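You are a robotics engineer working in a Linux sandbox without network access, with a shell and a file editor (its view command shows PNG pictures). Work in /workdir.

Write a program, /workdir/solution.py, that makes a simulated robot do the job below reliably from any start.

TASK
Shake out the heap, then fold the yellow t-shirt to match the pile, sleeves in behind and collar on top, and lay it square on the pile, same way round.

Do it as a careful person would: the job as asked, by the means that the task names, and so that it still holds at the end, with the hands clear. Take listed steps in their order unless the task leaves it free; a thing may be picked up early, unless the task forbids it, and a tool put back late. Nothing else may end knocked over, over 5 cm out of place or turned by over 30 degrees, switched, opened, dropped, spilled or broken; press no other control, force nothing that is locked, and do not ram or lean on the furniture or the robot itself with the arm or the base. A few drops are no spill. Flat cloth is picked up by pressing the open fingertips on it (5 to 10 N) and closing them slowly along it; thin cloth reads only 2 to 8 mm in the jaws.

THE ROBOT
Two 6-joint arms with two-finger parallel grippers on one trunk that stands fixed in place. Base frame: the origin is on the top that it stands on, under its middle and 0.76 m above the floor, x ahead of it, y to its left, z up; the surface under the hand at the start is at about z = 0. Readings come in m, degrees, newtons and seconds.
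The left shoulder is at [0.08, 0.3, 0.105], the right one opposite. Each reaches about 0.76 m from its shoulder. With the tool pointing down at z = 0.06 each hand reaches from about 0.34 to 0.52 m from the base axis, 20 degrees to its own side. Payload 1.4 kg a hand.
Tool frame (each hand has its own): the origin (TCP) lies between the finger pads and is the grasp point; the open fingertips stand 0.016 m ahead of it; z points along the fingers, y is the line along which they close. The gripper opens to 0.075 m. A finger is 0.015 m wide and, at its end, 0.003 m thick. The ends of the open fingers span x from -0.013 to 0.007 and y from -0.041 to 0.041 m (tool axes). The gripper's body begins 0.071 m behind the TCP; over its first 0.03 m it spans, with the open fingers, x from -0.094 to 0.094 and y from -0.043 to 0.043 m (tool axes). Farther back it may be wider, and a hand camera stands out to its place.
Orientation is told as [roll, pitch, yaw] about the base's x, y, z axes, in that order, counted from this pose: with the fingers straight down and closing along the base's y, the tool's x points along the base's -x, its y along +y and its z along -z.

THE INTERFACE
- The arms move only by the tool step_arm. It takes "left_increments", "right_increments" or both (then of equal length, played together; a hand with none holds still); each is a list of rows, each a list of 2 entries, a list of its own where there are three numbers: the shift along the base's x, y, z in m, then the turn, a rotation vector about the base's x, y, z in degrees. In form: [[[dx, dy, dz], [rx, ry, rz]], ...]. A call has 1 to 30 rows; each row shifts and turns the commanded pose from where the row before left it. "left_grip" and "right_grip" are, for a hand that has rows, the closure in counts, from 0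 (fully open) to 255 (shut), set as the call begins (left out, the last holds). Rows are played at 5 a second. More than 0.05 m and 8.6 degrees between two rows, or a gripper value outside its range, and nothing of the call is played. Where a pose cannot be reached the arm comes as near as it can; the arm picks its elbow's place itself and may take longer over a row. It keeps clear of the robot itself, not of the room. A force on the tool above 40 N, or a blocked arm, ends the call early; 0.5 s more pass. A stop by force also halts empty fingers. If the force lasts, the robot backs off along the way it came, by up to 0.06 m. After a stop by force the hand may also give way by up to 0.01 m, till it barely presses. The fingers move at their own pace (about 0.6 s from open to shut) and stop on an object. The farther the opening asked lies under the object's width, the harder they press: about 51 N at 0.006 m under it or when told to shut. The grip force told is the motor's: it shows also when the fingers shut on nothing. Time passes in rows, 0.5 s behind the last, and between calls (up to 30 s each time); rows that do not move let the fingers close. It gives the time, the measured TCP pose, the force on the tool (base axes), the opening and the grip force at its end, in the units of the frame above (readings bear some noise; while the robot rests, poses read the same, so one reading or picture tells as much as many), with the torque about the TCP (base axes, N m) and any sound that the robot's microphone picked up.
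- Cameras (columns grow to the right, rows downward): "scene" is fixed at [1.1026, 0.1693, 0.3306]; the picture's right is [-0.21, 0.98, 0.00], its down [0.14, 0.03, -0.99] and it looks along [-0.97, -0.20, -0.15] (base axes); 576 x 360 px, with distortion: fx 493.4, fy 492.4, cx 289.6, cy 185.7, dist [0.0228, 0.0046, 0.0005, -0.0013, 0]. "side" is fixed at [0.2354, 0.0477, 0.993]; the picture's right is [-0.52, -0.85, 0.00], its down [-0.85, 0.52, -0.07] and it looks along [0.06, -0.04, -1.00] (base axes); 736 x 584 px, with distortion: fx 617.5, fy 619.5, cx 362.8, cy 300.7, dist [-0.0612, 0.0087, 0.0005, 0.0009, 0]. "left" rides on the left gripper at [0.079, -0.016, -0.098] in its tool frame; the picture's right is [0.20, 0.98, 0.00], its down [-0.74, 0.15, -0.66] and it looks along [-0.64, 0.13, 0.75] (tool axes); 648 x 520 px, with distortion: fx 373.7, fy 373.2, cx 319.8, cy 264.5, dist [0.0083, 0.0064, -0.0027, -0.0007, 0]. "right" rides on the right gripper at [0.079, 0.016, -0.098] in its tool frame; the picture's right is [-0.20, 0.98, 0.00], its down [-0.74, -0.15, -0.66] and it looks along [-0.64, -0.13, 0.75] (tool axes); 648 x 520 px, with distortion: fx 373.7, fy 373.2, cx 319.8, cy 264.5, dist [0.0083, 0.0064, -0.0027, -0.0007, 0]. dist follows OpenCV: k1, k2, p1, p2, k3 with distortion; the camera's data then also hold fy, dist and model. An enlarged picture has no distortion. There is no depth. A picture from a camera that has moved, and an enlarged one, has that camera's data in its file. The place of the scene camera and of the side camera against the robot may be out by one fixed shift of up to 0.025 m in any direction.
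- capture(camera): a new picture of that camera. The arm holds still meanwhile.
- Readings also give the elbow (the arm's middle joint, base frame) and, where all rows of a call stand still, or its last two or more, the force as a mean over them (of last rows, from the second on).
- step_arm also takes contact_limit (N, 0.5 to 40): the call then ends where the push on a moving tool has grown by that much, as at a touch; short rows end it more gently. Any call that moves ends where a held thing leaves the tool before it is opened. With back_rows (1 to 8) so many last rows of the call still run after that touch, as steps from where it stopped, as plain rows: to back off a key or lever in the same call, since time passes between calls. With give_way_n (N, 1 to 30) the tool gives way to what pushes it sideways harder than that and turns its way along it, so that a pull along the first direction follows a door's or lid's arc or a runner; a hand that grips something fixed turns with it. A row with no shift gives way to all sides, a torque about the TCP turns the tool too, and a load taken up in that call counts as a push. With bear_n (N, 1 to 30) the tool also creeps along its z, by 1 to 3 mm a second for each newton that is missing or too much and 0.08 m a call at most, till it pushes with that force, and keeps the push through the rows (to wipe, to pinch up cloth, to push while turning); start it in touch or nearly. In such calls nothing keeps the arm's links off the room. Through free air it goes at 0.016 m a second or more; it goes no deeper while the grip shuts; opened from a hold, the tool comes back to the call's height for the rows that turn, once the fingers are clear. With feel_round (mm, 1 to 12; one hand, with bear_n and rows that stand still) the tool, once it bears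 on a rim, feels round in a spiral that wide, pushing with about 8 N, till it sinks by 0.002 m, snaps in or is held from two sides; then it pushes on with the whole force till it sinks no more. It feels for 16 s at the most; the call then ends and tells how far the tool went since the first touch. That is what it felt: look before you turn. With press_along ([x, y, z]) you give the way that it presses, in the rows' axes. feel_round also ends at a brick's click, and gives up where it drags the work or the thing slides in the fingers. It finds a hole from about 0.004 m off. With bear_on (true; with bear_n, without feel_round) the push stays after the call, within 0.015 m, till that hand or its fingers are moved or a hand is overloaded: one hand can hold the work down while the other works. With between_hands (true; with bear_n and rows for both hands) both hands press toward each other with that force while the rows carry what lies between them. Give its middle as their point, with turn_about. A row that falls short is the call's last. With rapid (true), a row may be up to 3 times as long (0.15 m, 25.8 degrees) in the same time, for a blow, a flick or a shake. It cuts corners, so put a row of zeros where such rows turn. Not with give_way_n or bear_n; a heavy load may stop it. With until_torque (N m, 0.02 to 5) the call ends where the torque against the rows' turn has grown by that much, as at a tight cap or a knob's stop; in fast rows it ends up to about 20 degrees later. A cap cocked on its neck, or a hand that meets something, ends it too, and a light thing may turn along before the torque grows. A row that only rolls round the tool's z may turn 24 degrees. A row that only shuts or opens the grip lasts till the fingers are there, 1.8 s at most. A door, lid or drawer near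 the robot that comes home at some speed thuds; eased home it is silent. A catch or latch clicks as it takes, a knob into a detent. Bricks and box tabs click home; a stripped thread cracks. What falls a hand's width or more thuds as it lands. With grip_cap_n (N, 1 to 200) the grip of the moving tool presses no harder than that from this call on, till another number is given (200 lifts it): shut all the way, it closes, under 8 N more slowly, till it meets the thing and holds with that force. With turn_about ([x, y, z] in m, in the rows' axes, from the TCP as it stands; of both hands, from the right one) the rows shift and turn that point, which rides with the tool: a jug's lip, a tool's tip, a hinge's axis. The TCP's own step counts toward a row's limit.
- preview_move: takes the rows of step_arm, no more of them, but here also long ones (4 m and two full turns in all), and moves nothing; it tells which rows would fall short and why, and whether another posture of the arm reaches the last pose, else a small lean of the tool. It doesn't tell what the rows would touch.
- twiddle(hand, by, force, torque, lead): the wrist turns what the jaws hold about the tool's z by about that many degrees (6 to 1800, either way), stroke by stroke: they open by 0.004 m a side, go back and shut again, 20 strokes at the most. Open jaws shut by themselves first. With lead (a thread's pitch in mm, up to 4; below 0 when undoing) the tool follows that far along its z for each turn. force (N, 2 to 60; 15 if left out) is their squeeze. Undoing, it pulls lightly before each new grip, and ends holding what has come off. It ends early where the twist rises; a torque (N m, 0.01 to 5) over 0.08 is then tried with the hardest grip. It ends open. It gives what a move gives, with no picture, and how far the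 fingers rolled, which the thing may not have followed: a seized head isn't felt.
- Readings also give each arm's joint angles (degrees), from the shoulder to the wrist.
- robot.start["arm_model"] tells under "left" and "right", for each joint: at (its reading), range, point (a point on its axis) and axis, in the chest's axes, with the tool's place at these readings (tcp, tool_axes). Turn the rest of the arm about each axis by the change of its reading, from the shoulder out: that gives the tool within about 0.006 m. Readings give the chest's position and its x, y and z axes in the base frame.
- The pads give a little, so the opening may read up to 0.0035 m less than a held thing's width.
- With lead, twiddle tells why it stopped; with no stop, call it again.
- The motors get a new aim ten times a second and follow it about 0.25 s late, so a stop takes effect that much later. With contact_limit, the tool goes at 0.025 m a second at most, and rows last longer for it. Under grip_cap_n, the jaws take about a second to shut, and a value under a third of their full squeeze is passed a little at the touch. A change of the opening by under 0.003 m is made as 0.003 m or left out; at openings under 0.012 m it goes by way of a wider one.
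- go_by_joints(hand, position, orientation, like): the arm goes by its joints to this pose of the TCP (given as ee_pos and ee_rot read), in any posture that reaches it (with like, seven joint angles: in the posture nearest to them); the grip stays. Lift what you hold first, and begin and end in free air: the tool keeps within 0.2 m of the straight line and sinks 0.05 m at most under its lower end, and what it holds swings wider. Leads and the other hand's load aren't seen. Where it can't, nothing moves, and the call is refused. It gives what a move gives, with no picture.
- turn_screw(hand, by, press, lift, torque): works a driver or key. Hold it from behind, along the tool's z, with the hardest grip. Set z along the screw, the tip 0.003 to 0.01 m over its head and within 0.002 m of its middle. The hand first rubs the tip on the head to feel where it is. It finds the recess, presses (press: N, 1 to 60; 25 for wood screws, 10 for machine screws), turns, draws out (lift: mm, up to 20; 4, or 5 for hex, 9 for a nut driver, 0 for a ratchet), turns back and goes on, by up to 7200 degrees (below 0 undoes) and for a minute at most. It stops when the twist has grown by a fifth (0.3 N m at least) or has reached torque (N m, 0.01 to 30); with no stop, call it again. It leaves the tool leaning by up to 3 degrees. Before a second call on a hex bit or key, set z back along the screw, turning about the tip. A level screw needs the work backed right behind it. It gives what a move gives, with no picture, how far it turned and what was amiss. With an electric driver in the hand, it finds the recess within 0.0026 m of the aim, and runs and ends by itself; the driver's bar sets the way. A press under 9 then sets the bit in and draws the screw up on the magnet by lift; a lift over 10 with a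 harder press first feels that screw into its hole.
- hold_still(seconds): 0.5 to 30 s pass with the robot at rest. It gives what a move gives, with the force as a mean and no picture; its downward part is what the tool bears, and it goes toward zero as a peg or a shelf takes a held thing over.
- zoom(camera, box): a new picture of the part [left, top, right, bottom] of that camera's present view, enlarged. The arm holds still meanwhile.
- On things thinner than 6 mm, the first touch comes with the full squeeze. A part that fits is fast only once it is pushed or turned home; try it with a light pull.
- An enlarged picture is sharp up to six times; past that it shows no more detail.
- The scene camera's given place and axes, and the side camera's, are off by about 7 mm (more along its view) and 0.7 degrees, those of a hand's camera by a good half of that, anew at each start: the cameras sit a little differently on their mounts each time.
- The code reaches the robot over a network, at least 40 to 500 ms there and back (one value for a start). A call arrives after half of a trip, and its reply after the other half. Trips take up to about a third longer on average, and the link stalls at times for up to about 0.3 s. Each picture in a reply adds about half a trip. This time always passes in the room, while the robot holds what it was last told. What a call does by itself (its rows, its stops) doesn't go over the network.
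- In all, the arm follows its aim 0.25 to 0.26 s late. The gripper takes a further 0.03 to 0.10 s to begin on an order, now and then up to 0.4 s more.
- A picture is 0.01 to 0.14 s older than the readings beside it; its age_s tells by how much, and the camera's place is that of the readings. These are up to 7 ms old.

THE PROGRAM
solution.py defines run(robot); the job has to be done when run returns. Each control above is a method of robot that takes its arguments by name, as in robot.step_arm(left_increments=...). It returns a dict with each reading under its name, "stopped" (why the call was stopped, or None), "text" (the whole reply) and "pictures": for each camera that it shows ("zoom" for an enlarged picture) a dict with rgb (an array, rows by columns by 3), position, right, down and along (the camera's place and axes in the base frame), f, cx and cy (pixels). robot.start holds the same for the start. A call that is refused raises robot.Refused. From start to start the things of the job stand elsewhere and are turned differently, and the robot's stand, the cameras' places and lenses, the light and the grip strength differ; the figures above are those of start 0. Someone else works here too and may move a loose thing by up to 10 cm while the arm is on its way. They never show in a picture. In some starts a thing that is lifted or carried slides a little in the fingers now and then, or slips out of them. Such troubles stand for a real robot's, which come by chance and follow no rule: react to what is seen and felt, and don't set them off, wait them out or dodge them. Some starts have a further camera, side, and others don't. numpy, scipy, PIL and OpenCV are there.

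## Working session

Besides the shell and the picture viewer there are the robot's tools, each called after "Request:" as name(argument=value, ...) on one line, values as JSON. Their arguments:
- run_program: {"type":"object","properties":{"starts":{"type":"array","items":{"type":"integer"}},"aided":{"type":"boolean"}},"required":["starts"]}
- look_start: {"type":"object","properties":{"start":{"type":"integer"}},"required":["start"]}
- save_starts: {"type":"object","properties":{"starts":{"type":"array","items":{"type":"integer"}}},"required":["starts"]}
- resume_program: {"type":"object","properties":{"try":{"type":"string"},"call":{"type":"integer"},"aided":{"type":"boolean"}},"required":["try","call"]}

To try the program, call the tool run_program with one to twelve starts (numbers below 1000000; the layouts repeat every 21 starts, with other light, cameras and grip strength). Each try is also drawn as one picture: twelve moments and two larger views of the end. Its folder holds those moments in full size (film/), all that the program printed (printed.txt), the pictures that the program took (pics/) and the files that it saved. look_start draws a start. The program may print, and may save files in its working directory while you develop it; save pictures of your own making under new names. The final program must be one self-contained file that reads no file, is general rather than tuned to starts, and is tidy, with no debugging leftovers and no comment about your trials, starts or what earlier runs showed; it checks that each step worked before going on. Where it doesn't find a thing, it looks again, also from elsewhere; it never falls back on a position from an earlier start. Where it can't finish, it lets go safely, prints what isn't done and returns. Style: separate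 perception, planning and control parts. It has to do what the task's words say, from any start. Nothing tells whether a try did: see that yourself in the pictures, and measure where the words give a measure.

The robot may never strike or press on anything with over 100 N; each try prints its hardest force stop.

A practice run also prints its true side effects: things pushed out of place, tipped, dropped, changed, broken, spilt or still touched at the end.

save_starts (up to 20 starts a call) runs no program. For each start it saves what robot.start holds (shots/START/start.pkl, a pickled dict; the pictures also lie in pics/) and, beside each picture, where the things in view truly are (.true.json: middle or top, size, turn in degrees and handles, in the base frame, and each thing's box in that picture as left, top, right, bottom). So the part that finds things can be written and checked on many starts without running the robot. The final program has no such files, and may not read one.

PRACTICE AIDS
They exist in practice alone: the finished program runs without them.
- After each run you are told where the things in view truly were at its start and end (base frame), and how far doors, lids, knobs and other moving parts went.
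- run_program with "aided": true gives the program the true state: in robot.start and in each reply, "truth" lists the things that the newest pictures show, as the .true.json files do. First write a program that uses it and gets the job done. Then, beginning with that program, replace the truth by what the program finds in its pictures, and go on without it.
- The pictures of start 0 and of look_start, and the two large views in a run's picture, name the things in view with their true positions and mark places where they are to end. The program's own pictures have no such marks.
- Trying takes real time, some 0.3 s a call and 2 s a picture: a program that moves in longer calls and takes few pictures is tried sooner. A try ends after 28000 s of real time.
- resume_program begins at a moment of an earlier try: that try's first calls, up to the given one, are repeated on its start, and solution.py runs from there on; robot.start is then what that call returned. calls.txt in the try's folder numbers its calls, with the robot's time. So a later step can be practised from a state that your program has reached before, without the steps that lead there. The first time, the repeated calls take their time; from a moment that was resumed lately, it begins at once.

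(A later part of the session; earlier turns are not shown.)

```bash
cd /workdir/dev; ls; ls src exps; wc -l src/* exps/*; cat v2.py; ls ../runs/016_start2/ ../runs/016_start2/pics | head -80
```

```text
base0.py
base1.py
base2.py
build.py
common.py
exp7.py
exps
fake.py
fake2.py
fake3.py
fg.py
fit0.py
fit1.py
fit2.py
fit3.py
kin0.py
layouts.py
look0.py
maps.py
out
plib.py
src
src_010
stages.py
story.py
t1.py
t10.py
t2.py
t3.py
t4.py
t5.py
t6.py
t7.py
t8.py
t9.py
tr0.py
v.py
v2.py
exps:
e1.py
e2.py
e3.py
e4.py

src:
a_geometry.py
b_perception.py
c_planning.py
d_control.py
e_job.py
z_hooks.py
  216 src/a_geometry.py
  474 src/b_perception.py
  247 src/c_planning.py
  210 src/d_control.py
  104 src/e_job.py
   77 src/z_hooks.py
   40 exps/e1.py
   31 exps/e2.py
   77 exps/e3.py
  100 exps/e4.py
 1576 total
import sys,glob
from common import *
d='../runs/'+sys.argv[1]; W=int(sys.argv[2]); ims=[]
for n in sys.argv[3:]:
    f=glob.glob(f'{d}/pics/*{n}*.png')+glob.glob(f'{d}/{n}*.png'); im=rd(f[0])
    if f[0].split('/')[-1][:3] in('map','pre'): im=im[int(0.15/0.002):int(0.8/0.002),int(0.3/0.002):int(1.1/0.002)][::-1,::-1]
    im=cv2.resize(im,(W,int(W*im.shape[0]/im.shape[1])),interpolation=cv2.INTER_CUBIC); o=np.zeros((int(W*0.82),W,3),np.uint8); o[:len(im)]=im[:len(o)]; cv2.putText(o,n,(3,14),0,0.5,(255,0,0),1); ims.append(o)
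out=sheet(ims,min(len(ims),1600//W)); save('m.png',out); print(out.shape)
../runs/016_start2/:
calls.txt
film
film.png
log.txt
map_001.png
map_017.png
map_033.png
map_049.png
pics
printed.txt
solution.py

../runs/016_start2/pics:
065_side.json
065_side.png
066_side.json
066_side.png
069_left.json
069_left.png
070_right.json
070_right.png
077_scene.json
077_scene.png
078_side.json
078_side.png
080_scene.json
080_scene.png
081_side.json
081_side.png
084_side.json
084_side.png
087_left.json
087_left.png
088_right.json
088_right.png
095_scene.json
095_scene.png
096_side.json
096_side.png
098_scene.json
098_scene.png
099_side.json
099_side.png
102_side.json
102_side.png
105_left.json
105_left.png
106_right.json
106_right.png
113_scene.json
113_scene.png
114_side.json
114_side.png
116_scene.json
116_scene.png
117_side.json
117_side.png
120_side.json
120_side.png
121_scene.json
121_scene.png
```

```bash
cd /workdir/dev; cat exps/e3.py; cat exps/e4.py
```

```text
ARM_GAP=0.03
def paced(legs, step):
    """Each hand's waypoints, filled in so that no step is longer than this or turns by much."""
    legs = np.array(list(legs.values()))
    paths = [legs[:, 0]]
    for start, end in zip(legs.swapaxes(0, 1), legs.swapaxes(0, 1)[1:]):
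        count = math.ceil(max(norm((end - start)[:, :3]).max() / step, norm((end - start)[:, 3:]).max() / 8, 0.1))
        paths += list(np.linspace(start, end, count + 1)[1:])
    return np.stack(paths, 1)


def trouble(hands, paths, room):
    """For each moment of the hands' paths, how badly the arms are strained or in each other's or the pile's way."""
    total, arms = 0, []
    for hand, path in zip(hands, paths):
        tip, rot = path[..., :3], attitude(*np.moveaxis(path[..., 3:], -1, 0))
        arms.append(balls(hand, tip, rot))
        stretched = np.interp(tip[..., 2], (0.02, 0.08), (44, 28)) - joints_for(hand, tip, rot)[0][..., 2]
        gripper, radii = arms[-1][..., -11:, :], BALL_RADII[-11:]
        on_pile = np.minimum(0.015 - sample(room.pile, gripper[..., :2]), PILE_TOP + 0.01 - gripper[..., 2]) + radii
        total = (total + strain(hand, tip, rot) ** 2 + np.maximum(stretched / 2, 0) ** 2
                 + (np.maximum(200 * on_pile, 0) ** 2).sum(-1))
    if len(arms) == 2:
        gaps = norm(arms[0][..., None, :] - arms[1][..., None, :, :]) - BALL_RADII[:, None] - BALL_RADII
        total = total + (np.maximum(300 * (ARM_GAP - gaps), 0) ** 2 + np.maximum(60 * (2 * ARM_GAP - gaps), 0) ** 2).sum((-1, -2))
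    return total


GRIP = 2
def backed(hand, waypoint, up):
    out = max(up - 0.05, 0) * np.clip((0.26 - norm(waypoint[:2] - BASE[hand])) / 0.1, 0, 1)
    return waypoint + way(out * unit(bearing(hand, waypoint)), up, 0)


def suited(legs, step, room, stiffness=(0.03, 0.02, 0.02), slack=8):
    """Paths through the waypoints, with the tools turned and leant as little as keeps them out of trouble;
    what that costs, and the worst trouble left. The fingertips stay level at the first waypoint."""
    wished = paced(legs, step)
    wished = np.array([[backed(hand, path[0], 0.13), backed(hand, path[0], HOVER), *path,
                        backed(hand, path[-1], 0.04), backed(hand, path[-1], 0.11)] for hand, path in zip(legs, wished)])
    hands, count = wished.shape[:2]
    weights = np.tile(stiffness, (count, 1))
    weights[GRIP] = 1.5 / slack, 0.03, 2
    probes = np.vstack([np.zeros(3 * hands), 0.05 * np.eye(3 * hands)]).reshape(-1, hands, 1, 3).swapaxes(0, 1)

    def changed(change):
        return np.concatenate([np.zeros_like(change), change], -1)

    def cost(x):
        change = x.reshape(hands, count, 3)
        troubles = trouble(legs, wished[:, None] + changed(change[:, None] + probes), room)
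        slope = (troubles[1:] - troubles[0]).reshape(hands, 3, count).swapaxes(1, 2) / 0.05
        bend = np.diff(change, axis=1)
        return (troubles[0].sum() + ((weights * change) ** 2).sum() + 0.02 * (bend ** 2).sum(),
                (slope + 2 * weights ** 2 * change - 0.04 * np.diff(bend, axis=1, prepend=0, append=0)).ravel())

    best = optimize.minimize(cost, np.zeros(hands * count * 3), jac=True, method="L-BFGS-B", bounds=[(-80, 80)] * (hands * count * 3), options={"maxiter": 80, "ftol": 1e-4})
    paths = wished + changed(best.x.reshape(hands, count, 3))
    return dict(zip(legs, paths)), best.fun / count, math.sqrt(trouble(legs, paths, room).max())

def tuck_legs(frame, side, hands, onward=0.005, ufar=0.42):
    legs = {}
    for hand, u in zip(hands, (0.045, ufar)):
        line = fold_line(u)
        grip = level_grip(hand, frame.world((u, side * line)), [frame.angle], 15)[0]
        legs[hand] = [way(frame.world((u, side * (line + t))), z, frame.angle if z else grip[3], grip[4], -side * roll)
                      for t, z, roll in ((0, 0, 0), (-0.005, 0.025, 0), (-0.125, 0.17, 10), (-0.10, 0.115, 20), (-0.04, 0.05, 20), (onward, 0.014, 20))]
    return legs

def half_legs(frame, half=0.072, back=0.16, onward=0.03):
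    legs = {}
    for hand in HANDS:
        s = SIDE[hand]; sense = 1 if abs(wrap(frame.angle)) < 90 else -1
        heading = wrap(2*frame.angle)/2 - 90 * s
        legs[hand] = [way(frame.world((0.225 + u, s * sense * half)), z, heading, 30, -s * sense * roll)
                      for u, z, roll in ((0, 0, 0), (-0.005, 0.025, 0), (-back, 0.225, 0), (0.035 - back, 0.16, 10), (-0.035, 0.06, 20), (onward, 0.02, 20))]
    return legs
Move = namedtuple("Move", "paths opening shake rides")
def best_move(options, opening, step, room, rides=True, **k):
    paths, cost, worst = min((suited(legs, step, room, **k) for legs in options), key=lambda r: r[1] + r[2])
    print('    best_move', _r(cost), _r(worst), {h: _r(p[[GRIP, p[:, 2].argmax(), -3]], 2) for h, p in paths.items()})
    return Move(paths, opening, None, rides)

def _pinch(self, grips):
    near = {hand: pose_of(raised(grip, 0.014)) for hand, grip in grips.items()}
    for _ in range(2):
        self.play({hand: [pose] for hand, pose in near.items()})
        if all(norm((self.pose(hand).tip - pose.tip)[:2]) < 0.005 for hand, pose in near.items()):
            break
    press = dict(bear_n=PINCH_FORCE, press_along=[0, 0, -1])
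    self.step({hand: [STILL] * 4 for hand in grips}, **press)
    self.step({hand: [STILL] * 3 for hand in grips}, 0.0, **press)
    return self.holding(grips)
_pinch.__code__=_pinch.__code__.replace(co_name='pinch'); Arms.pinch=_pinch

def carry(self, paths):
    paths = {hand: [leant(hand, *pose_of(w)) for w in path] for hand, path in paths.items()}
    for _ in range(3):
        self.play(paths)
        if self.arrived({hand: path[-1] for hand, path in paths.items()}, 0.02):
            return self.holding(paths)
        if not any(self.holding([hand]) for hand in paths):
            break
        gaps = sum(norm([pose.tip for pose in path] - self.pose(hand).tip) for hand, path in paths.items())
        paths = {hand: path[gaps.argmin():] for hand, path in paths.items()}
    return False
Arms.carry=carry

def hover(self, paths, opening):
    goals = {hand: [leant(hand, *pose_of(w)) for w in path[:GRIP]] for hand, path in paths.items()}
    self.travel(goals, opening)
    if not self.arrived({hand: poses[-1] for hand, poses in goals.items()}, 0.03):
        self.play({hand: poses[-1:] for hand, poses in goals.items()})
    return self.arrived({hand: poses[-1] for hand, poses in goals.items()}, 0.03)
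Arms.hover=hover
def release(self, paths):
    self.robot.capture('scene'); self.robot.capture('side')
    self.play({hand: [leant(hand, self.pose(hand).tip + w[:3] - path[-3, :3], attitude(*w[3:])) for w in path[-2:]] for hand, path in paths.items()}, 0.026, pause=3)
Arms.release=release
def handle(self, move):
    arms, hands = self.arms, list(move.paths)
    wished = {hand: path[GRIP] for hand, path in move.paths.items()}
    if not arms.hover(move.paths, move.opening):
        raise Unfinished('no hover')
    shifts = {}
    for hand, grip in wished.items():
        offset = self.eyes.offset(self.scene, hand, grip[:2])
        shifts[hand] = way(vec(0,0) if offset is None or norm(offset)>0.025 else offset, 0, 0)
    grips = {hand: grip + shifts[hand] for hand, grip in wished.items()}
    if not arms.pinch(grips):
        missed = {hand: grips[hand] for hand in hands if not arms.holding([hand])}
        arms.play({hand: [pose_of(raised(grip, 0.03))] for hand, grip in missed.items()}, move.opening, pause=2)
        arms.pinch(missed)
    done = arms.holding(hands)
    for hand in hands: shifts[hand][2] = np.clip(arms.pose(hand).tip[2] - grips[hand][2] - 0.006, -0.005, 0.01)
    if done:
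        top=GRIP+move.paths[hands[0]][GRIP:-2,2].argmax()+1
        arms.carry({hand: path[GRIP+1:top] + move.rides * shifts[hand] for hand, path in move.paths.items()})
        arms.robot.capture('scene'); arms.robot.capture('side')
        if top<len(move.paths[hands[0]])-2: done=arms.carry({hand: path[top:-2] + move.rides * shifts[hand] for hand, path in move.paths.items()})
    arms.release(move.paths)
    return done
def perform(self, move):
    done = self.handle(move)
    self.scene = self.eyes.look()
    return done
Job.handle=handle; Job.perform=perform

def stack_legs(crease, toward, pile, hand, turn, inset=0.016):
    place = crease + inset * unit(toward)
    grip = level_grip(hand, place, [toward + turn], 10)[0]
    heading = heading_for(hand, pile.world((0.12, 0)), pile.angle + 180 + turn)
    over = place + 0.15 * unit(toward)
    leg = [grip, raised(grip, 0.025), way(over, 0.25, grip[3]), way((over + pile.origin) / 2, 0.3, (grip[3] + heading) / 2)]
    leg += [way(pile.world((u, 0)), PILE_TOP + z, heading) for u, z in ((-0.02, 0.245), (-0.01, 0.2), (0.16, 0.06), (FOLDED_LENGTH - 0.01, 0.022))]
    return {hand: leg}

def do_tucks(self,frame):
    for side in (1,-1):
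        self.perform(best_move([tuck_legs(frame,side,hands) for hands in (HANDS,HANDS[::-1])],0.034,0.03,self.room))
        L=frame.local(self.scene.points); edge=[np.percentile(side*L[np.abs(L[:,0]-u)<0.03,1],98) for u in (0.08,0.2,0.3,0.4)]
        print('edges',_r(edge),_r([np.percentile(-side*L[np.abs(L[:,0]-u)<0.03,1],98) for u in (0.08,0.2,0.3,0.4)]))
        if side==1: frame=Frame(frame.world((0,side*(np.median(edge)-0.09))),frame.angle)
    L=frame.local(self.scene.points); return Frame(frame.world((0,np.median(L[:,1]))),frame.angle)
def do_stack(self,frame,opening=0.055):
    toward=frame.angle+180
    local = Frame(frame.origin, toward).local(self.scene.points)
    u = np.percentile(local[np.abs(local[:, 1]) < 0.04, 0], 0.5)
    t = np.mean(np.percentile(local[local[:, 0] < u + 0.06, 1], (2, 98)))
    pile = self.eyes.find_pile(self.scene); crease=Frame(frame.origin, toward).world((u, t))
    self.perform(best_move([stack_legs(crease,toward,pile,hand,turn) for hand in HANDS for turn in (90,-90)],opening,0.03,self.room,False))
def _do(self):
    self.eyes.shift=vec(-0.01,-0.003)
    self.scene=self.eyes.look(survey=False)
    frame=do_tucks(self,find_flat(self.scene,find_collar(self.scene)).frame)
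    self.perform(best_move([half_legs(frame)],0.04,0.03,self.room))
Job.do=_do
```

```bash
cd /workdir/dev; python3 v2.py 016_start2 400 map_017 map_033 map_049 113_scene 114_side 116_scene 120_side 121_scene; cat src/a_geometry.py; cat src/c_planning.py
```

```text
(656, 1600, 3)
"""Shake out a heaped t-shirt, fold it like those on the pile and lay it on the pile.

The parts, in order: geometry, the arms' model, perception, planning, control and the job.
Lengths are in metres and angles in degrees, in the base frame unless told otherwise.
"""
import itertools
import math
from collections import namedtuple

import cv2
import numpy as np
from scipy import ndimage, optimize
from scipy.spatial.transform import Rotation


# ======================================================================================
# Geometry
# ======================================================================================

def vec(*values):
    return np.array(values, float)


def unit(angle):
    return vec(math.cos(math.radians(angle)), math.sin(math.radians(angle)))


def angle_of(v):
    return math.degrees(math.atan2(v[1], v[0]))


def wrap(angle):
    return (angle + 180.0) % 360.0 - 180.0


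def at(xy, z):
    return vec(xy[0], xy[1], z)


def norm(v):
    return np.linalg.norm(v, axis=-1)


def about(axis, angle):
    """Rotation matrices about x, y or z (0, 1, 2), one for each angle."""
    a = np.radians(np.asarray(angle, float))
    i, j = (axis + 1) % 3, (axis + 2) % 3
    m = np.zeros(a.shape + (3, 3))
    m[..., axis, axis] = 1
    m[..., i, i] = m[..., j, j] = np.cos(a)
    m[..., j, i] = np.sin(a)
    m[..., i, j] = -np.sin(a)
    return m


def resample(points, step):
    """Evenly spaced points along a polyline."""
    points = np.asarray(points, float)
    run_length = np.r_[0, np.cumsum(norm(np.diff(points, axis=0)))]
    s = np.linspace(0, run_length[-1], max(2, int(run_length[-1] / step) + 1))
    return np.stack([np.interp(s, run_length, c) for c in points.T], -1)


class Frame:
    """A place and a direction on the table: u runs along the direction, t to its left."""

    def __init__(self, origin, angle):
        self.origin, self.angle = np.asarray(origin, float), float(angle)
        self.axes = np.stack([unit(angle), unit(angle + 90)])

    def world(self, ut):
        return self.origin + np.asarray(ut, float) @ self.axes

    def local(self, xy):
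        return (np.asarray(xy, float) - self.origin) @ self.axes.T


# ======================================================================================
# The arms' model
# ======================================================================================

HANDS = ("left", "right")
SIDE = {"left": 1, "right": -1}
BASE = {hand: vec(0.06, 0.3 * SIDE[hand]) for hand in HANDS}
POST = vec(-0.04, 0)
DOWN = np.diag([-1.0, 1.0, -1.0])
TIP = vec(-0.003, 0, 0.016)                 # the fingertips, from the TCP (tool axes)
CAMERA, CAMERA_SLANT = vec(0.082, 0, -0.114), 40     # from the fingertips; its lean toward them
WRIST_TO_TIP = vec(0.041, 0, 0.1823)
SHOULDER, UPPER_ARM, FOREARM, WRIST_LINK, ELBOW_BEND = (0.02, 0.105), 0.264, 0.2522, 0.074, 13.75
FULL_REACH = 0.71
JOINT_LIMITS = np.array([[-140, 140], [-80, 118], [24, 170], [-88, 88], [-88, 88], [-118, 118]])
LOOK_JOINTS = {"left": vec(34, -16, 92, 82, -53, -112), "right": vec(-34, -16, 92, 82, 53, 112)}

# Balls (x, y, z, radius) that stand for the upper arm, the forearm, the wrist and the gripper.
ARM_BALLS = (
    [(-0.15, 0, 0, 0.036), (-0.1, 0, 0, 0.036), (-0.05, 0, 0, 0.036), (0, 0.038, 0, 0.038), (0, -0.038, 0, 0.038)],
    [(-0.2, 0.035, 0.04, 0.03), (-0.2, -0.035, 0.04, 0.03), (-0.155, 0, 0.04, 0.034), (-0.11, 0, 0.038, 0.036),
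     (-0.06, 0, 0.012, 0.032), (-0.005, 0.035, 0, 0.022), (-0.005, -0.035, 0, 0.022)],
    [(-0.025, 0, 0.076, 0.026), (0.015, 0, 0.09, 0.019), (0, 0, 0.035, 0.024)],
    [(-0.041, 0, -0.158, 0.025), (-0.041, 0, -0.117, 0.025), (-0.1, 0, -0.104, 0.015), (-0.01, 0.042, -0.092, 0.013),
     (-0.01, -0.042, -0.092, 0.013), (-0.045, 0.022, -0.048, 0.01), (-0.045, -0.022, -0.048, 0.01),
     (0, 0.02, -0.01, 0.012), (0, -0.02, -0.01, 0.012), (0.04, 0, -0.11, 0.012), (0.086, 0, -0.117, 0.02)])
BALL_RADII = np.array([ball[3] for part in ARM_BALLS for ball in part])

Pose = namedtuple("Pose", "tip rot")


def attitude(heading, tilt=0.0, roll=0.0):
    """The tool's axes. The fingers close across the heading; tilt leans them along it."""
    return about(2, heading) @ about(1, -np.asarray(tilt)) @ about(0, roll) @ DOWN


def bearing(hand, point):
    return angle_of(point[:2] - BASE[hand])


def joints_for(hand, tip, rot):
    """Joint angles for one pose or an array of them, and how far they are from their limits."""
    wrist = tip - rot @ WRIST_TO_TIP
    dx, dy = wrist[..., 0] - BASE[hand][0], wrist[..., 1] - BASE[hand][1]
    swing, radius = np.degrees(np.arctan2(dy, dx)), np.hypot(dx, dy)
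    local = about(2, -swing) @ rot
    yaw = np.degrees(np.arcsin(np.clip(local[..., 1, 2], -1, 1)))
    pitch = np.arctan2(-local[..., 2, 2], local[..., 0, 2])
    rest = about(2, -yaw) @ about(1, -np.degrees(pitch)) @ local
    roll = np.degrees(np.arctan2(rest[..., 2, 1], rest[..., 1, 1]))
    out = radius - WRIST_LINK * np.cos(pitch) - SHOULDER[0]
    up = wrist[..., 2] + WRIST_LINK * np.sin(pitch) - SHOULDER[1]
    cosine = (out ** 2 + up ** 2 - UPPER_ARM ** 2 - FOREARM ** 2) / (2 * UPPER_ARM * FOREARM)
    bend = np.arccos(np.clip(cosine, -1, 1))
    shoulder = np.degrees(np.arctan2(out, up)
                          - np.arctan2(FOREARM * np.sin(bend), UPPER_ARM + FOREARM * np.cos(bend)))
    elbow = np.degrees(bend) + ELBOW_BEND
    q = np.stack([swing, shoulder, elbow, np.degrees(pitch) + 90 - shoulder - elbow, yaw, roll], -1)
    margin = np.minimum(q - JOINT_LIMITS[:, 0], JOINT_LIMITS[:, 1] - q).min(-1)
    margin = np.where(cosine > 1, -15 - 50 * (cosine - 1), margin)
    return q, np.where(radius < 0.07, -99.0, margin)


def links(hand, q):
    """The places and axes of the elbow's, the forearm's and the wrist's far ends, and the tool's pose."""
    swing, shoulder, elbow, flex, yaw, roll = np.moveaxis(q, -1, 0)
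    place = at(BASE[hand], 0) + about(2, swing) @ vec(SHOULDER[0], 0, SHOULDER[1])
    frames = []
    for length, pitch in ((UPPER_ARM, shoulder - 90), (FOREARM, shoulder + elbow - ELBOW_BEND - 90),
                          (WRIST_LINK, shoulder + elbow + flex - 90)):
        axes = about(2, swing) @ about(1, pitch)
        place = place + length * axes[..., 0]
        frames.append(Pose(place, axes))
    rot = axes @ about(2, yaw) @ about(0, roll) @ about(1, 90)
    return frames + [Pose(place + rot @ WRIST_TO_TIP, rot)]


def balls(hand, tip, rot):
    """The middles of the balls that stand for an arm, in the order of BALL_RADII."""
    frames = links(hand, joints_for(hand, tip, rot)[0])[:3] + [Pose(tip, rot)]
    return np.concatenate([place[..., None, :] + np.array(part)[:, :3] @ np.swapaxes(axes, -1, -2)
                           for (place, axes), part in zip(frames, ARM_BALLS)], -2)


def clearance(left, right):
    """The gap between the two arms, from their balls."""
    gaps = norm(left[..., :, None, :] - right[..., None, :, :]) - BALL_RADII[:, None] - BALL_RADII
    return gaps.min((-1, -2))


def strain(hand, tip, rot, floor=0.0):
    """Zero for a pose that is well in reach, with the gripper's body clear of the arm's own foot,
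    of the post between the arms and of what lies under it; else how far the pose is from that."""
    camera = tip + rot @ CAMERA
    body = tip + rot @ vec(-0.02, 0, -0.12)
    lowest = tip[..., 2] - 0.087 * rot[..., 2, 2] - 0.094 * np.abs(rot[..., 2, 0]) - 0.043 * np.abs(rot[..., 2, 1])
    intrusion = np.maximum.reduce([0.125 - norm(camera[..., :2] - BASE[hand]),
                                   0.16 - norm(body[..., :2] - BASE[hand]),
                                   0.085 - norm(camera[..., :2] - POST),
                                   0.13 - norm(body[..., :2] - POST),
                                   floor + 0.004 - lowest])
    return np.maximum(4 - joints_for(hand, tip, rot)[1], 0) + 300 * np.maximum(intrusion, 0)


def leant(hand, tip, rot):
    """The pose, with the tool leant toward or away from the arm's foot by as little as it needs."""
    if joints_for(hand, tip, rot)[1] >= 4:
        return Pose(tip, rot)
    b = bearing(hand, tip)
    leans = np.arange(-40, 141.0)
    rots = about(2, b) @ about(1, -leans) @ about(2, -b) @ rot
    return Pose(tip, rots[(np.minimum(joints_for(hand, tip, rots)[1], 4) - 0.01 * np.abs(leans)).argmax()])


def highest(hand, place, wished):
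    """The wished height, or as much of it as the arm reaches over that place."""
    out = norm(place - BASE[hand]) - SHOULDER[0]
    return min(wished, SHOULDER[1] + math.sqrt(max(FULL_REACH ** 2 - (out + 0.02) ** 2, 0.0)))


def finger_bodies(pose, opening):
    """Points whose convex hulls hold the two fingers and the front of the gripper."""
    sections = ((0.0185, (-0.013, 0.009), 0.005), (-0.05, (-0.022, 0.019), 0.021), (-0.07, (-0.025, 0.021), 0.024))
    parts = [[(x, side * (opening / 2 + y), z) for z, xs, wide in sections for x in xs for y in (-0.002, wide)]
             for side in (1, -1)]
    parts.append([(x, y, z) for x in (-0.02, 0.024) for y in (-0.047, 0.047) for z in (-0.069, -0.085)])
    return [pose.tip + (np.array(part) - TIP) @ pose.rot.T for part in parts]


def arm_bodies(hand, pose):
    """Points whose convex hulls hold an arm's links, its gripper and its camera."""
    elbow, flex, wrist, _ = (link.tip for link in links(hand, joints_for(hand, *pose)[0]))
    shoulder = at(BASE[hand], SHOULDER[1])
    palm, camera = (pose.tip + pose.rot @ p for p in (vec(0, 0, -0.1), CAMERA))
    ball = np.array([d for d in np.ndindex(3, 3, 3) if d != (1, 1, 1)]) - 1.0
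    ball /= norm(ball)[:, None]
    rods = ((shoulder, elbow, 0.06), (elbow, flex, 0.06), (flex, wrist, 0.06), (wrist, palm, 0.065),
            (palm, camera, 0.03))
    return [np.vstack([start + radius * ball, end + radius * ball]) for start, end, radius in rods]


# ======================================================================================
# Planning
# ======================================================================================
# A waypoint is (x, y, z, heading, tilt, roll) of the fingertips.

# One pinch with one or both hands and what follows it. grips: a waypoint for each hand; legs: lists
# of waypoints for each hand, with a shake between two legs; rides: the legs belong to the cloth, and
# are shifted along if it is found a little off.
Move = namedtuple("Move", "grips opening legs step rides")

EASING = np.stack(np.meshgrid(np.arange(-36, 37, 12), np.arange(-42, 103, 6), np.arange(-90, 91, 6)), -1).reshape(-1, 3)

SHOULDER_RUN, SHOULDER_SLACK, END_TILT, LAY_X = 0.09, 0.01, -24, 0.15
FOLD_OPENING, FOLD_INSET = 0.034, 0.016
FOLD_LINE = ((0.0, 0.223, 0.45), (0.092, 0.085, 0.078))
HALF_FOLD = "hem2"


def way(xy, z, heading, tilt=0.0, roll=0.0):
    return vec(xy[0], xy[1], z, heading, tilt, roll)


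def pose_of(waypoint):
    return Pose(waypoint[:3], attitude(*waypoint[3:]))


def raised(waypoint, by):
    return waypoint + vec(0, 0, by, 0, 0, 0)


def eased(hand, waypoint, costs, floor=0.0):
    """The waypoint with heading, tilt and roll changed as cheaply as the arm allows, and that cost."""
    cost = 25 * strain(hand, waypoint[:3], attitude(*(waypoint[3:] + EASING).T), floor) + np.abs(EASING) @ costs
    return waypoint + np.r_[0, 0, 0, EASING[cost.argmin()]], cost.min()


def level_grip(hand, place, headings, slack=0, z=0.0):
    """The waypoint that sets both fingertips on a place with about one of these headings, and its cost."""
    turn, tilt, heading = np.meshgrid(np.arange(-slack, slack + 1, 5), np.arange(-40, 41, 2), headings)
    b = bearing(hand, place)
    heading = b + wrap(heading + turn - b)
    rot = attitude(heading, tilt)
    cost = (np.abs(tilt) + 1.2 * np.abs(turn) + 0.1 * np.abs(heading - b)
            + 25 * sum(strain(hand, at(place, z + up), rot) for up in (0, 0.03)))
    best = np.unravel_index(cost.argmin(), cost.shape)
    return way(place, z, heading[best], tilt[best]), cost[best]


def drawn_back(hand, pose, up):
    """The pose raised, and moved away from the arm's foot if it is close to it."""
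    out = min(up, 0.1) * np.clip((0.26 - norm(pose.tip[:2] - BASE[hand])) / 0.1, 0, 1)
    return leant(hand, pose.tip + at(out * unit(bearing(hand, pose.tip)), up), pose.rot)


def strain_along(hand, waypoints):
    return sum(strain(hand, *leant(hand, *pose_of(waypoint))) for waypoint in waypoints)


def viewpoint(hand, target):
    """A pose from which the hand's camera looks as steeply as it can at a point, between the fingers."""
    heading, spin, slant = (g.ravel() for g in np.meshgrid(np.arange(0, 360, 10), np.arange(-180, 180, 15), np.arange(0, 51, 5)))
    rots = about(2, heading) @ about(1, -slant) @ about(2, spin) @ attitude(0, -CAMERA_SLANT)
    sight = rots @ about(1, -CAMERA_SLANT) @ vec(0, 0, 1)
    tips = target - 0.43 * sight - rots @ CAMERA
    q = joints_for(hand, tips, rots)[0]
    cost = (slant + 25 * strain(hand, tips, rots, 0.2) + 0.05 * np.abs(q - LOOK_JOINTS[hand]).sum(1)
            + 1000 * np.maximum(0.22 - tips[:, 2], 0))
    return Pose(tips[cost.argmin()], rots[cost.argmin()]), cost.min()


def heading_for(hand, place, heading):
    """The same heading, counted so that the wrist reaches it without passing its stop."""
    return bearing(hand, place) + wrap(heading - bearing(hand, place))


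def roomiest(room, footprint, wished, handled):
    """The frame near the wished one in which a footprint lies best on the free table, with the
    places that the hands must get at (hand, u, t) clear of the pile and well in reach."""
    best = (math.inf, wished)
    shifts = np.stack(np.meshgrid(np.arange(-0.06, 0.061, 0.01), np.arange(-0.16, 0.161, 0.01)), -1).reshape(-1, 2)
    for turn in range(-30, 31, 3):
        frame = Frame(wished.origin, wished.angle + turn)
        cost = 10 * room.hazard(frame.world(footprint) + shifts[:, None]).mean(1)
        cost += (turn / 45) ** 2 + ((shifts / (0.08, 0.2)) ** 2).sum(1)
        for hand, *place in handled:
            places = frame.world(place) + shifts
            reach = norm(places - BASE[hand])
            cost += (np.maximum(0.2 - reach, 0) / 0.02) ** 2 + (np.maximum(reach - 0.56, 0) / 0.06) ** 2
            cost += (np.maximum(0.18 - norm(places - POST), 0) / 0.02) ** 2
            cost += (np.maximum(PILE_BERTH + 0.015 - sample(room.pile, places), 0) / 0.01) ** 2
        if cost.min() < best[0]:
            best = (cost.min(), Frame(frame.origin + shifts[cost.argmin()], frame.angle))
    return best[1]


def bite(scene, edge, inward, closing, opening):
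    """The place just inside an edge where both open fingertips stand on the cloth."""
    places = edge + np.arange(0.012, 0.036, 0.002)[:, None] * unit(inward)
    depth = np.minimum(*(sample(scene.depth, places + side * opening / 2 * unit(closing)) for side in (1, -1)))
    return places[np.minimum(depth, 0.01).argmax()]


def plan_draw(scene, room, favoured):
    """Lifts the shirt by a corner and draws it out across the table, which bares its shoulders."""
    strip = filling([(0, -0.06), (0.1, -0.08), (0.47, -0.08), (0.47, 0.09), (0.1, 0.09), (0, 0.03)], 0.02)
    lay = roomiest(room, strip, Frame((0.32, -0.235), 90), [("right", 0, 0), ("right", 0.1, 0.06), ("left", 0.37, 0.06)])
    moves = []
    for corner in corners_of(scene):
        along, across = sorted(corner.edges, key=lambda e: abs(wrap(e - angle_of(scene.centre - corner.place))))
        place = corner.place + 0.015 * unit(along) + 0.022 * unit(across)
        if not room.free(place[None])[0]:
            continue
        for hand, turn in (("right", 0), ("left", 180)):
            grip, cost = level_grip(hand, place, [along + turn], 40)
            middle, top, end = lay.world([(0.3, 0), (0.46, 0), (0, 0)])
            heading = heading_for(hand, end, lay.angle + turn)
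            leg = [raised(grip, 0.06), way((place + middle) / 2, 0.3, (grip[3] + heading) / 2),
                   way(middle, highest(hand, middle, 0.55), heading), way(top, highest(hand, top, 0.5), heading),
                   way(lay.world((0.05, 0)), 0.07, heading), way(end, 0.015, heading)]
            merit = corner.merit + (place - scene.centre) @ favoured - cost / 150 - 0.2 * (hand == "left")
            moves.append((merit, Move({hand: grip}, 0.04, [{hand: leg}], 0.049, False)))
    return max(moves, key=lambda move: move[0])[1] if moves else None


def shoulder_edges(scene, collar):
    """For the left and the right hand, a place on a shoulder's edge and the inward direction there."""
    edges = [border_place(scene, collar.frame.world((0, side * 0.05)), side * collar.frame.axes[1], SHOULDER_RUN)
             for side in (1, -1)]
    return sorted(edges, key=lambda edge: -edge[0][1])


def end_edges(scene, room):
    """The same near the two ends of the shirt's near edge, where its sleeves lie once it is drawn out."""
    border = scene.border[room.free(scene.border)]
    return [border_place(scene, border[(border @ (-0.7, side)).argmax()], vec(-0.5, -side), 0.035) for side in (1, -1)]


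def plan_shake(scene, room, edges):
    """Lifts the shirt by two places of its top edge, shakes it out and draws it onto the table, hem
    first and away from the robot. None if the hands cannot both get at those places."""
    across = angle_of(edges[0][0] - edges[1][0]) - 90
    places = [bite(scene, edge, inward, across + 90, 0.04) for edge, inward in edges]
    half = (norm(places[0] - places[1]) - SHOULDER_SLACK) / 2
    if half < 0.098 or abs(wrap(across)) > 45 or not room.free(places).all():
        return None
    depth = 0.014 + np.interp(half, *np.array(TOP_EDGE + SLEEVE[1:3]).T[::-1])
    handled = [(hand, u, SIDE[hand] * t) for hand in HANDS for u, t in ((depth, half), (0.43, 0.14))]
    lay = roomiest(room, SHIRT_FILLING[::3], Frame((LAY_X, 0), 0), handled)
    hanging = SHIRT_LENGTH - depth + 0.025

    def station(choose, radius):
        return min(np.arange(0.1, 0.65, 0.005), key=lambda u: abs(
            choose(norm(lay.world((u, SIDE[hand] * half)) - BASE[hand]) for hand in HANDS) - radius))

    aloft = station(min, 0.37)
    far = station(max, SHOULDER[0] + math.sqrt((FULL_REACH - 0.015) ** 2 - (hanging - SHOULDER[1]) ** 2))
    grips, lift, down = {}, {}, {}
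    for hand, place in zip(HANDS, places):
        grips[hand], cost = level_grip(hand, place, [across], 40)
        if cost > 250:
            return None
        t = SIDE[hand] * half
        lift[hand] = [raised(grips[hand], 0.06), way(lay.world((aloft - 0.04, t)), 0.25, lay.angle, 35),
                      way(lay.world((aloft, t)), 0.49, lay.angle, 84)]
        down[hand] = [way(lay.world((far, t)), hanging, lay.angle, 84)]
        down[hand] += [eased(hand, way(lay.world((depth + u, t)), z, lay.angle, tilt), vec(3, 1, 2))[0]
                       for u, z, tilt in ((0.13, 0.13, 6), (0.025, 0.065, END_TILT), (0, 0.014, END_TILT))]
    return Move(grips, 0.04, [lift, down], 0.047, False)


def arc(start, end, height, count=7):
    """Waypoints from one to another over half an ellipse."""
    a = np.linspace(0, math.pi, count + 1)[1:, None]
    return list(start + (end - start) * (1 - np.cos(a)) / 2 + vec(0, 0, height, 0, 0, 0) * np.sin(a))


def fold_line(u):
    return np.interp(u, *FOLD_LINE)


def plan_flap(scene, frame, room, side, part):
    """Folds a part of one side in over the fold line: the sleeve, the hem's corner, or whatever
    stands out farthest. None if that part stands out no more."""
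    local = frame.local(scene.points)
    u, over = local[:, 0], side * local[:, 1] - fold_line(local[:, 0])
    free = (sample(room.edge, scene.points) > 0.012) & (sample(scene.depth, scene.points) > FOLD_INSET - 0.002)
    merit = {"sleeve": over - 0.2 * u - (u > 0.24), "hem": over + 0.6 * u - (u < 0.3), "rest": over}[part]
    i = np.where(free, merit, -9).argmax()
    stands_out = over[i] + FOLD_INSET
    if stands_out < (0.016 if part == "rest" else 0.025):
        return None
    radius = stands_out - FOLD_INSET - FOLD_OPENING / 2
    target = frame.world((u[i], side * (fold_line(u[i]) - max(radius, 0) + 0.004)))
    options = []
    for hand, turn in itertools.product(HANDS, (0, 180)):
        grip, cost = level_grip(hand, scene.points[i], [frame.angle + turn], 30)
        end = way(target, 0.016 if part == "sleeve" else 0.012, *grip[3:])
        cost += 40 * max(0, norm(target - BASE[hand]) - 0.45) + 50 * norm(scene.points[i] - BASE[hand])
        leg = arc(grip, end, max(0.8 * radius, 0.03))
        options.append((cost + 5 * strain_along(hand, leg), Move({hand: grip}, FOLD_OPENING, [{hand: leg}], 0.025, True)))
    return min(options, key=lambda option: option[0])[1]


def plan_halving(scene, frame):
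    """Folds the strip in half."""
    local = frame.local(scene.points)
    length = np.percentile(local[np.abs(local[:, 1]) < 0.06, 0], 99.7)
    grips, legs = {}, {}
    if HALF_FOLD == "hem1":
        start, end = frame.world([(length - 0.018, 0), (2 * FOLDED_LENGTH - length + 0.04, 0)])
        options = [(hand, *level_grip(hand, start, [frame.angle + 90, frame.angle - 90], 70)) for hand in HANDS]
        hand, grip, _ = min(options, key=lambda option: option[2])
        grips[hand], legs[hand] = grip, arc(grip, way(end, 0.028, grip[3]), 0.15, 9)
    else:
        for hand in HANDS:
            t = 0.073 * SIDE[hand] * (1 if abs(wrap(frame.angle)) < 90 else -1)
            heading = wrap(2 * frame.angle) / 2
            if HALF_FOLD == "hem2":
                start, end = frame.world([(length - 0.016, t), (2 * FOLDED_LENGTH - length + 0.035, t)])
                turns = 0, 45 * SIDE[hand]
            else:
                start, end = frame.world([(0.035, t), (2 * FOLDED_LENGTH - 0.05, t)])
                turns = 45 * SIDE[hand], 0
            grips[hand] = level_grip(hand, start, [heading + turns[0]], 10)[0]
            legs[hand] = arc(grips[hand], way(end, 0.026, heading + turns[1]), 0.15, 9)
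    return Move(grips, FOLD_OPENING, [legs], 0.03, True)


def plan_stacking(crease, toward_collar, face_up, pile):
    """Takes the folded shirt by the middle of its crease and lays it on the pile, collar end first."""
    hanging = toward_collar + (0 if face_up else 180)
    place = crease + 0.014 * unit(toward_collar)
    options = []
    for hand in HANDS:
        for turn in (90, -90):
            grip, cost = level_grip(hand, place, [hanging + turn], 10)
            heading = heading_for(hand, pile.world((0.12, 0)), pile.angle + 180 + turn)
            over = place + 0.17 * unit(toward_collar)
            leg = [raised(grip, 0.04), way(place + 0.06 * unit(toward_collar), 0.14, grip[3]), way(over, 0.25, grip[3]),
                   way((over + pile.origin) / 2, 0.3, (grip[3] + heading) / 2)]
            leg += [way(pile.world((u, 0)), PILE_TOP + z, heading)
                    for u, z in ((-0.025, 0.245), (-0.015, 0.2), (0.17, 0.06), (FOLDED_LENGTH - 0.008, 0.02))]
            leg, costs = zip(*(eased(hand, w, vec(4, 2, 1.2)) for w in leg))
            options.append((cost + np.mean(costs), Move({hand: grip}, 0.055, [{hand: list(leg)}], 0.03, False)))
    return min(options, key=lambda option: option[0])[1]
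```

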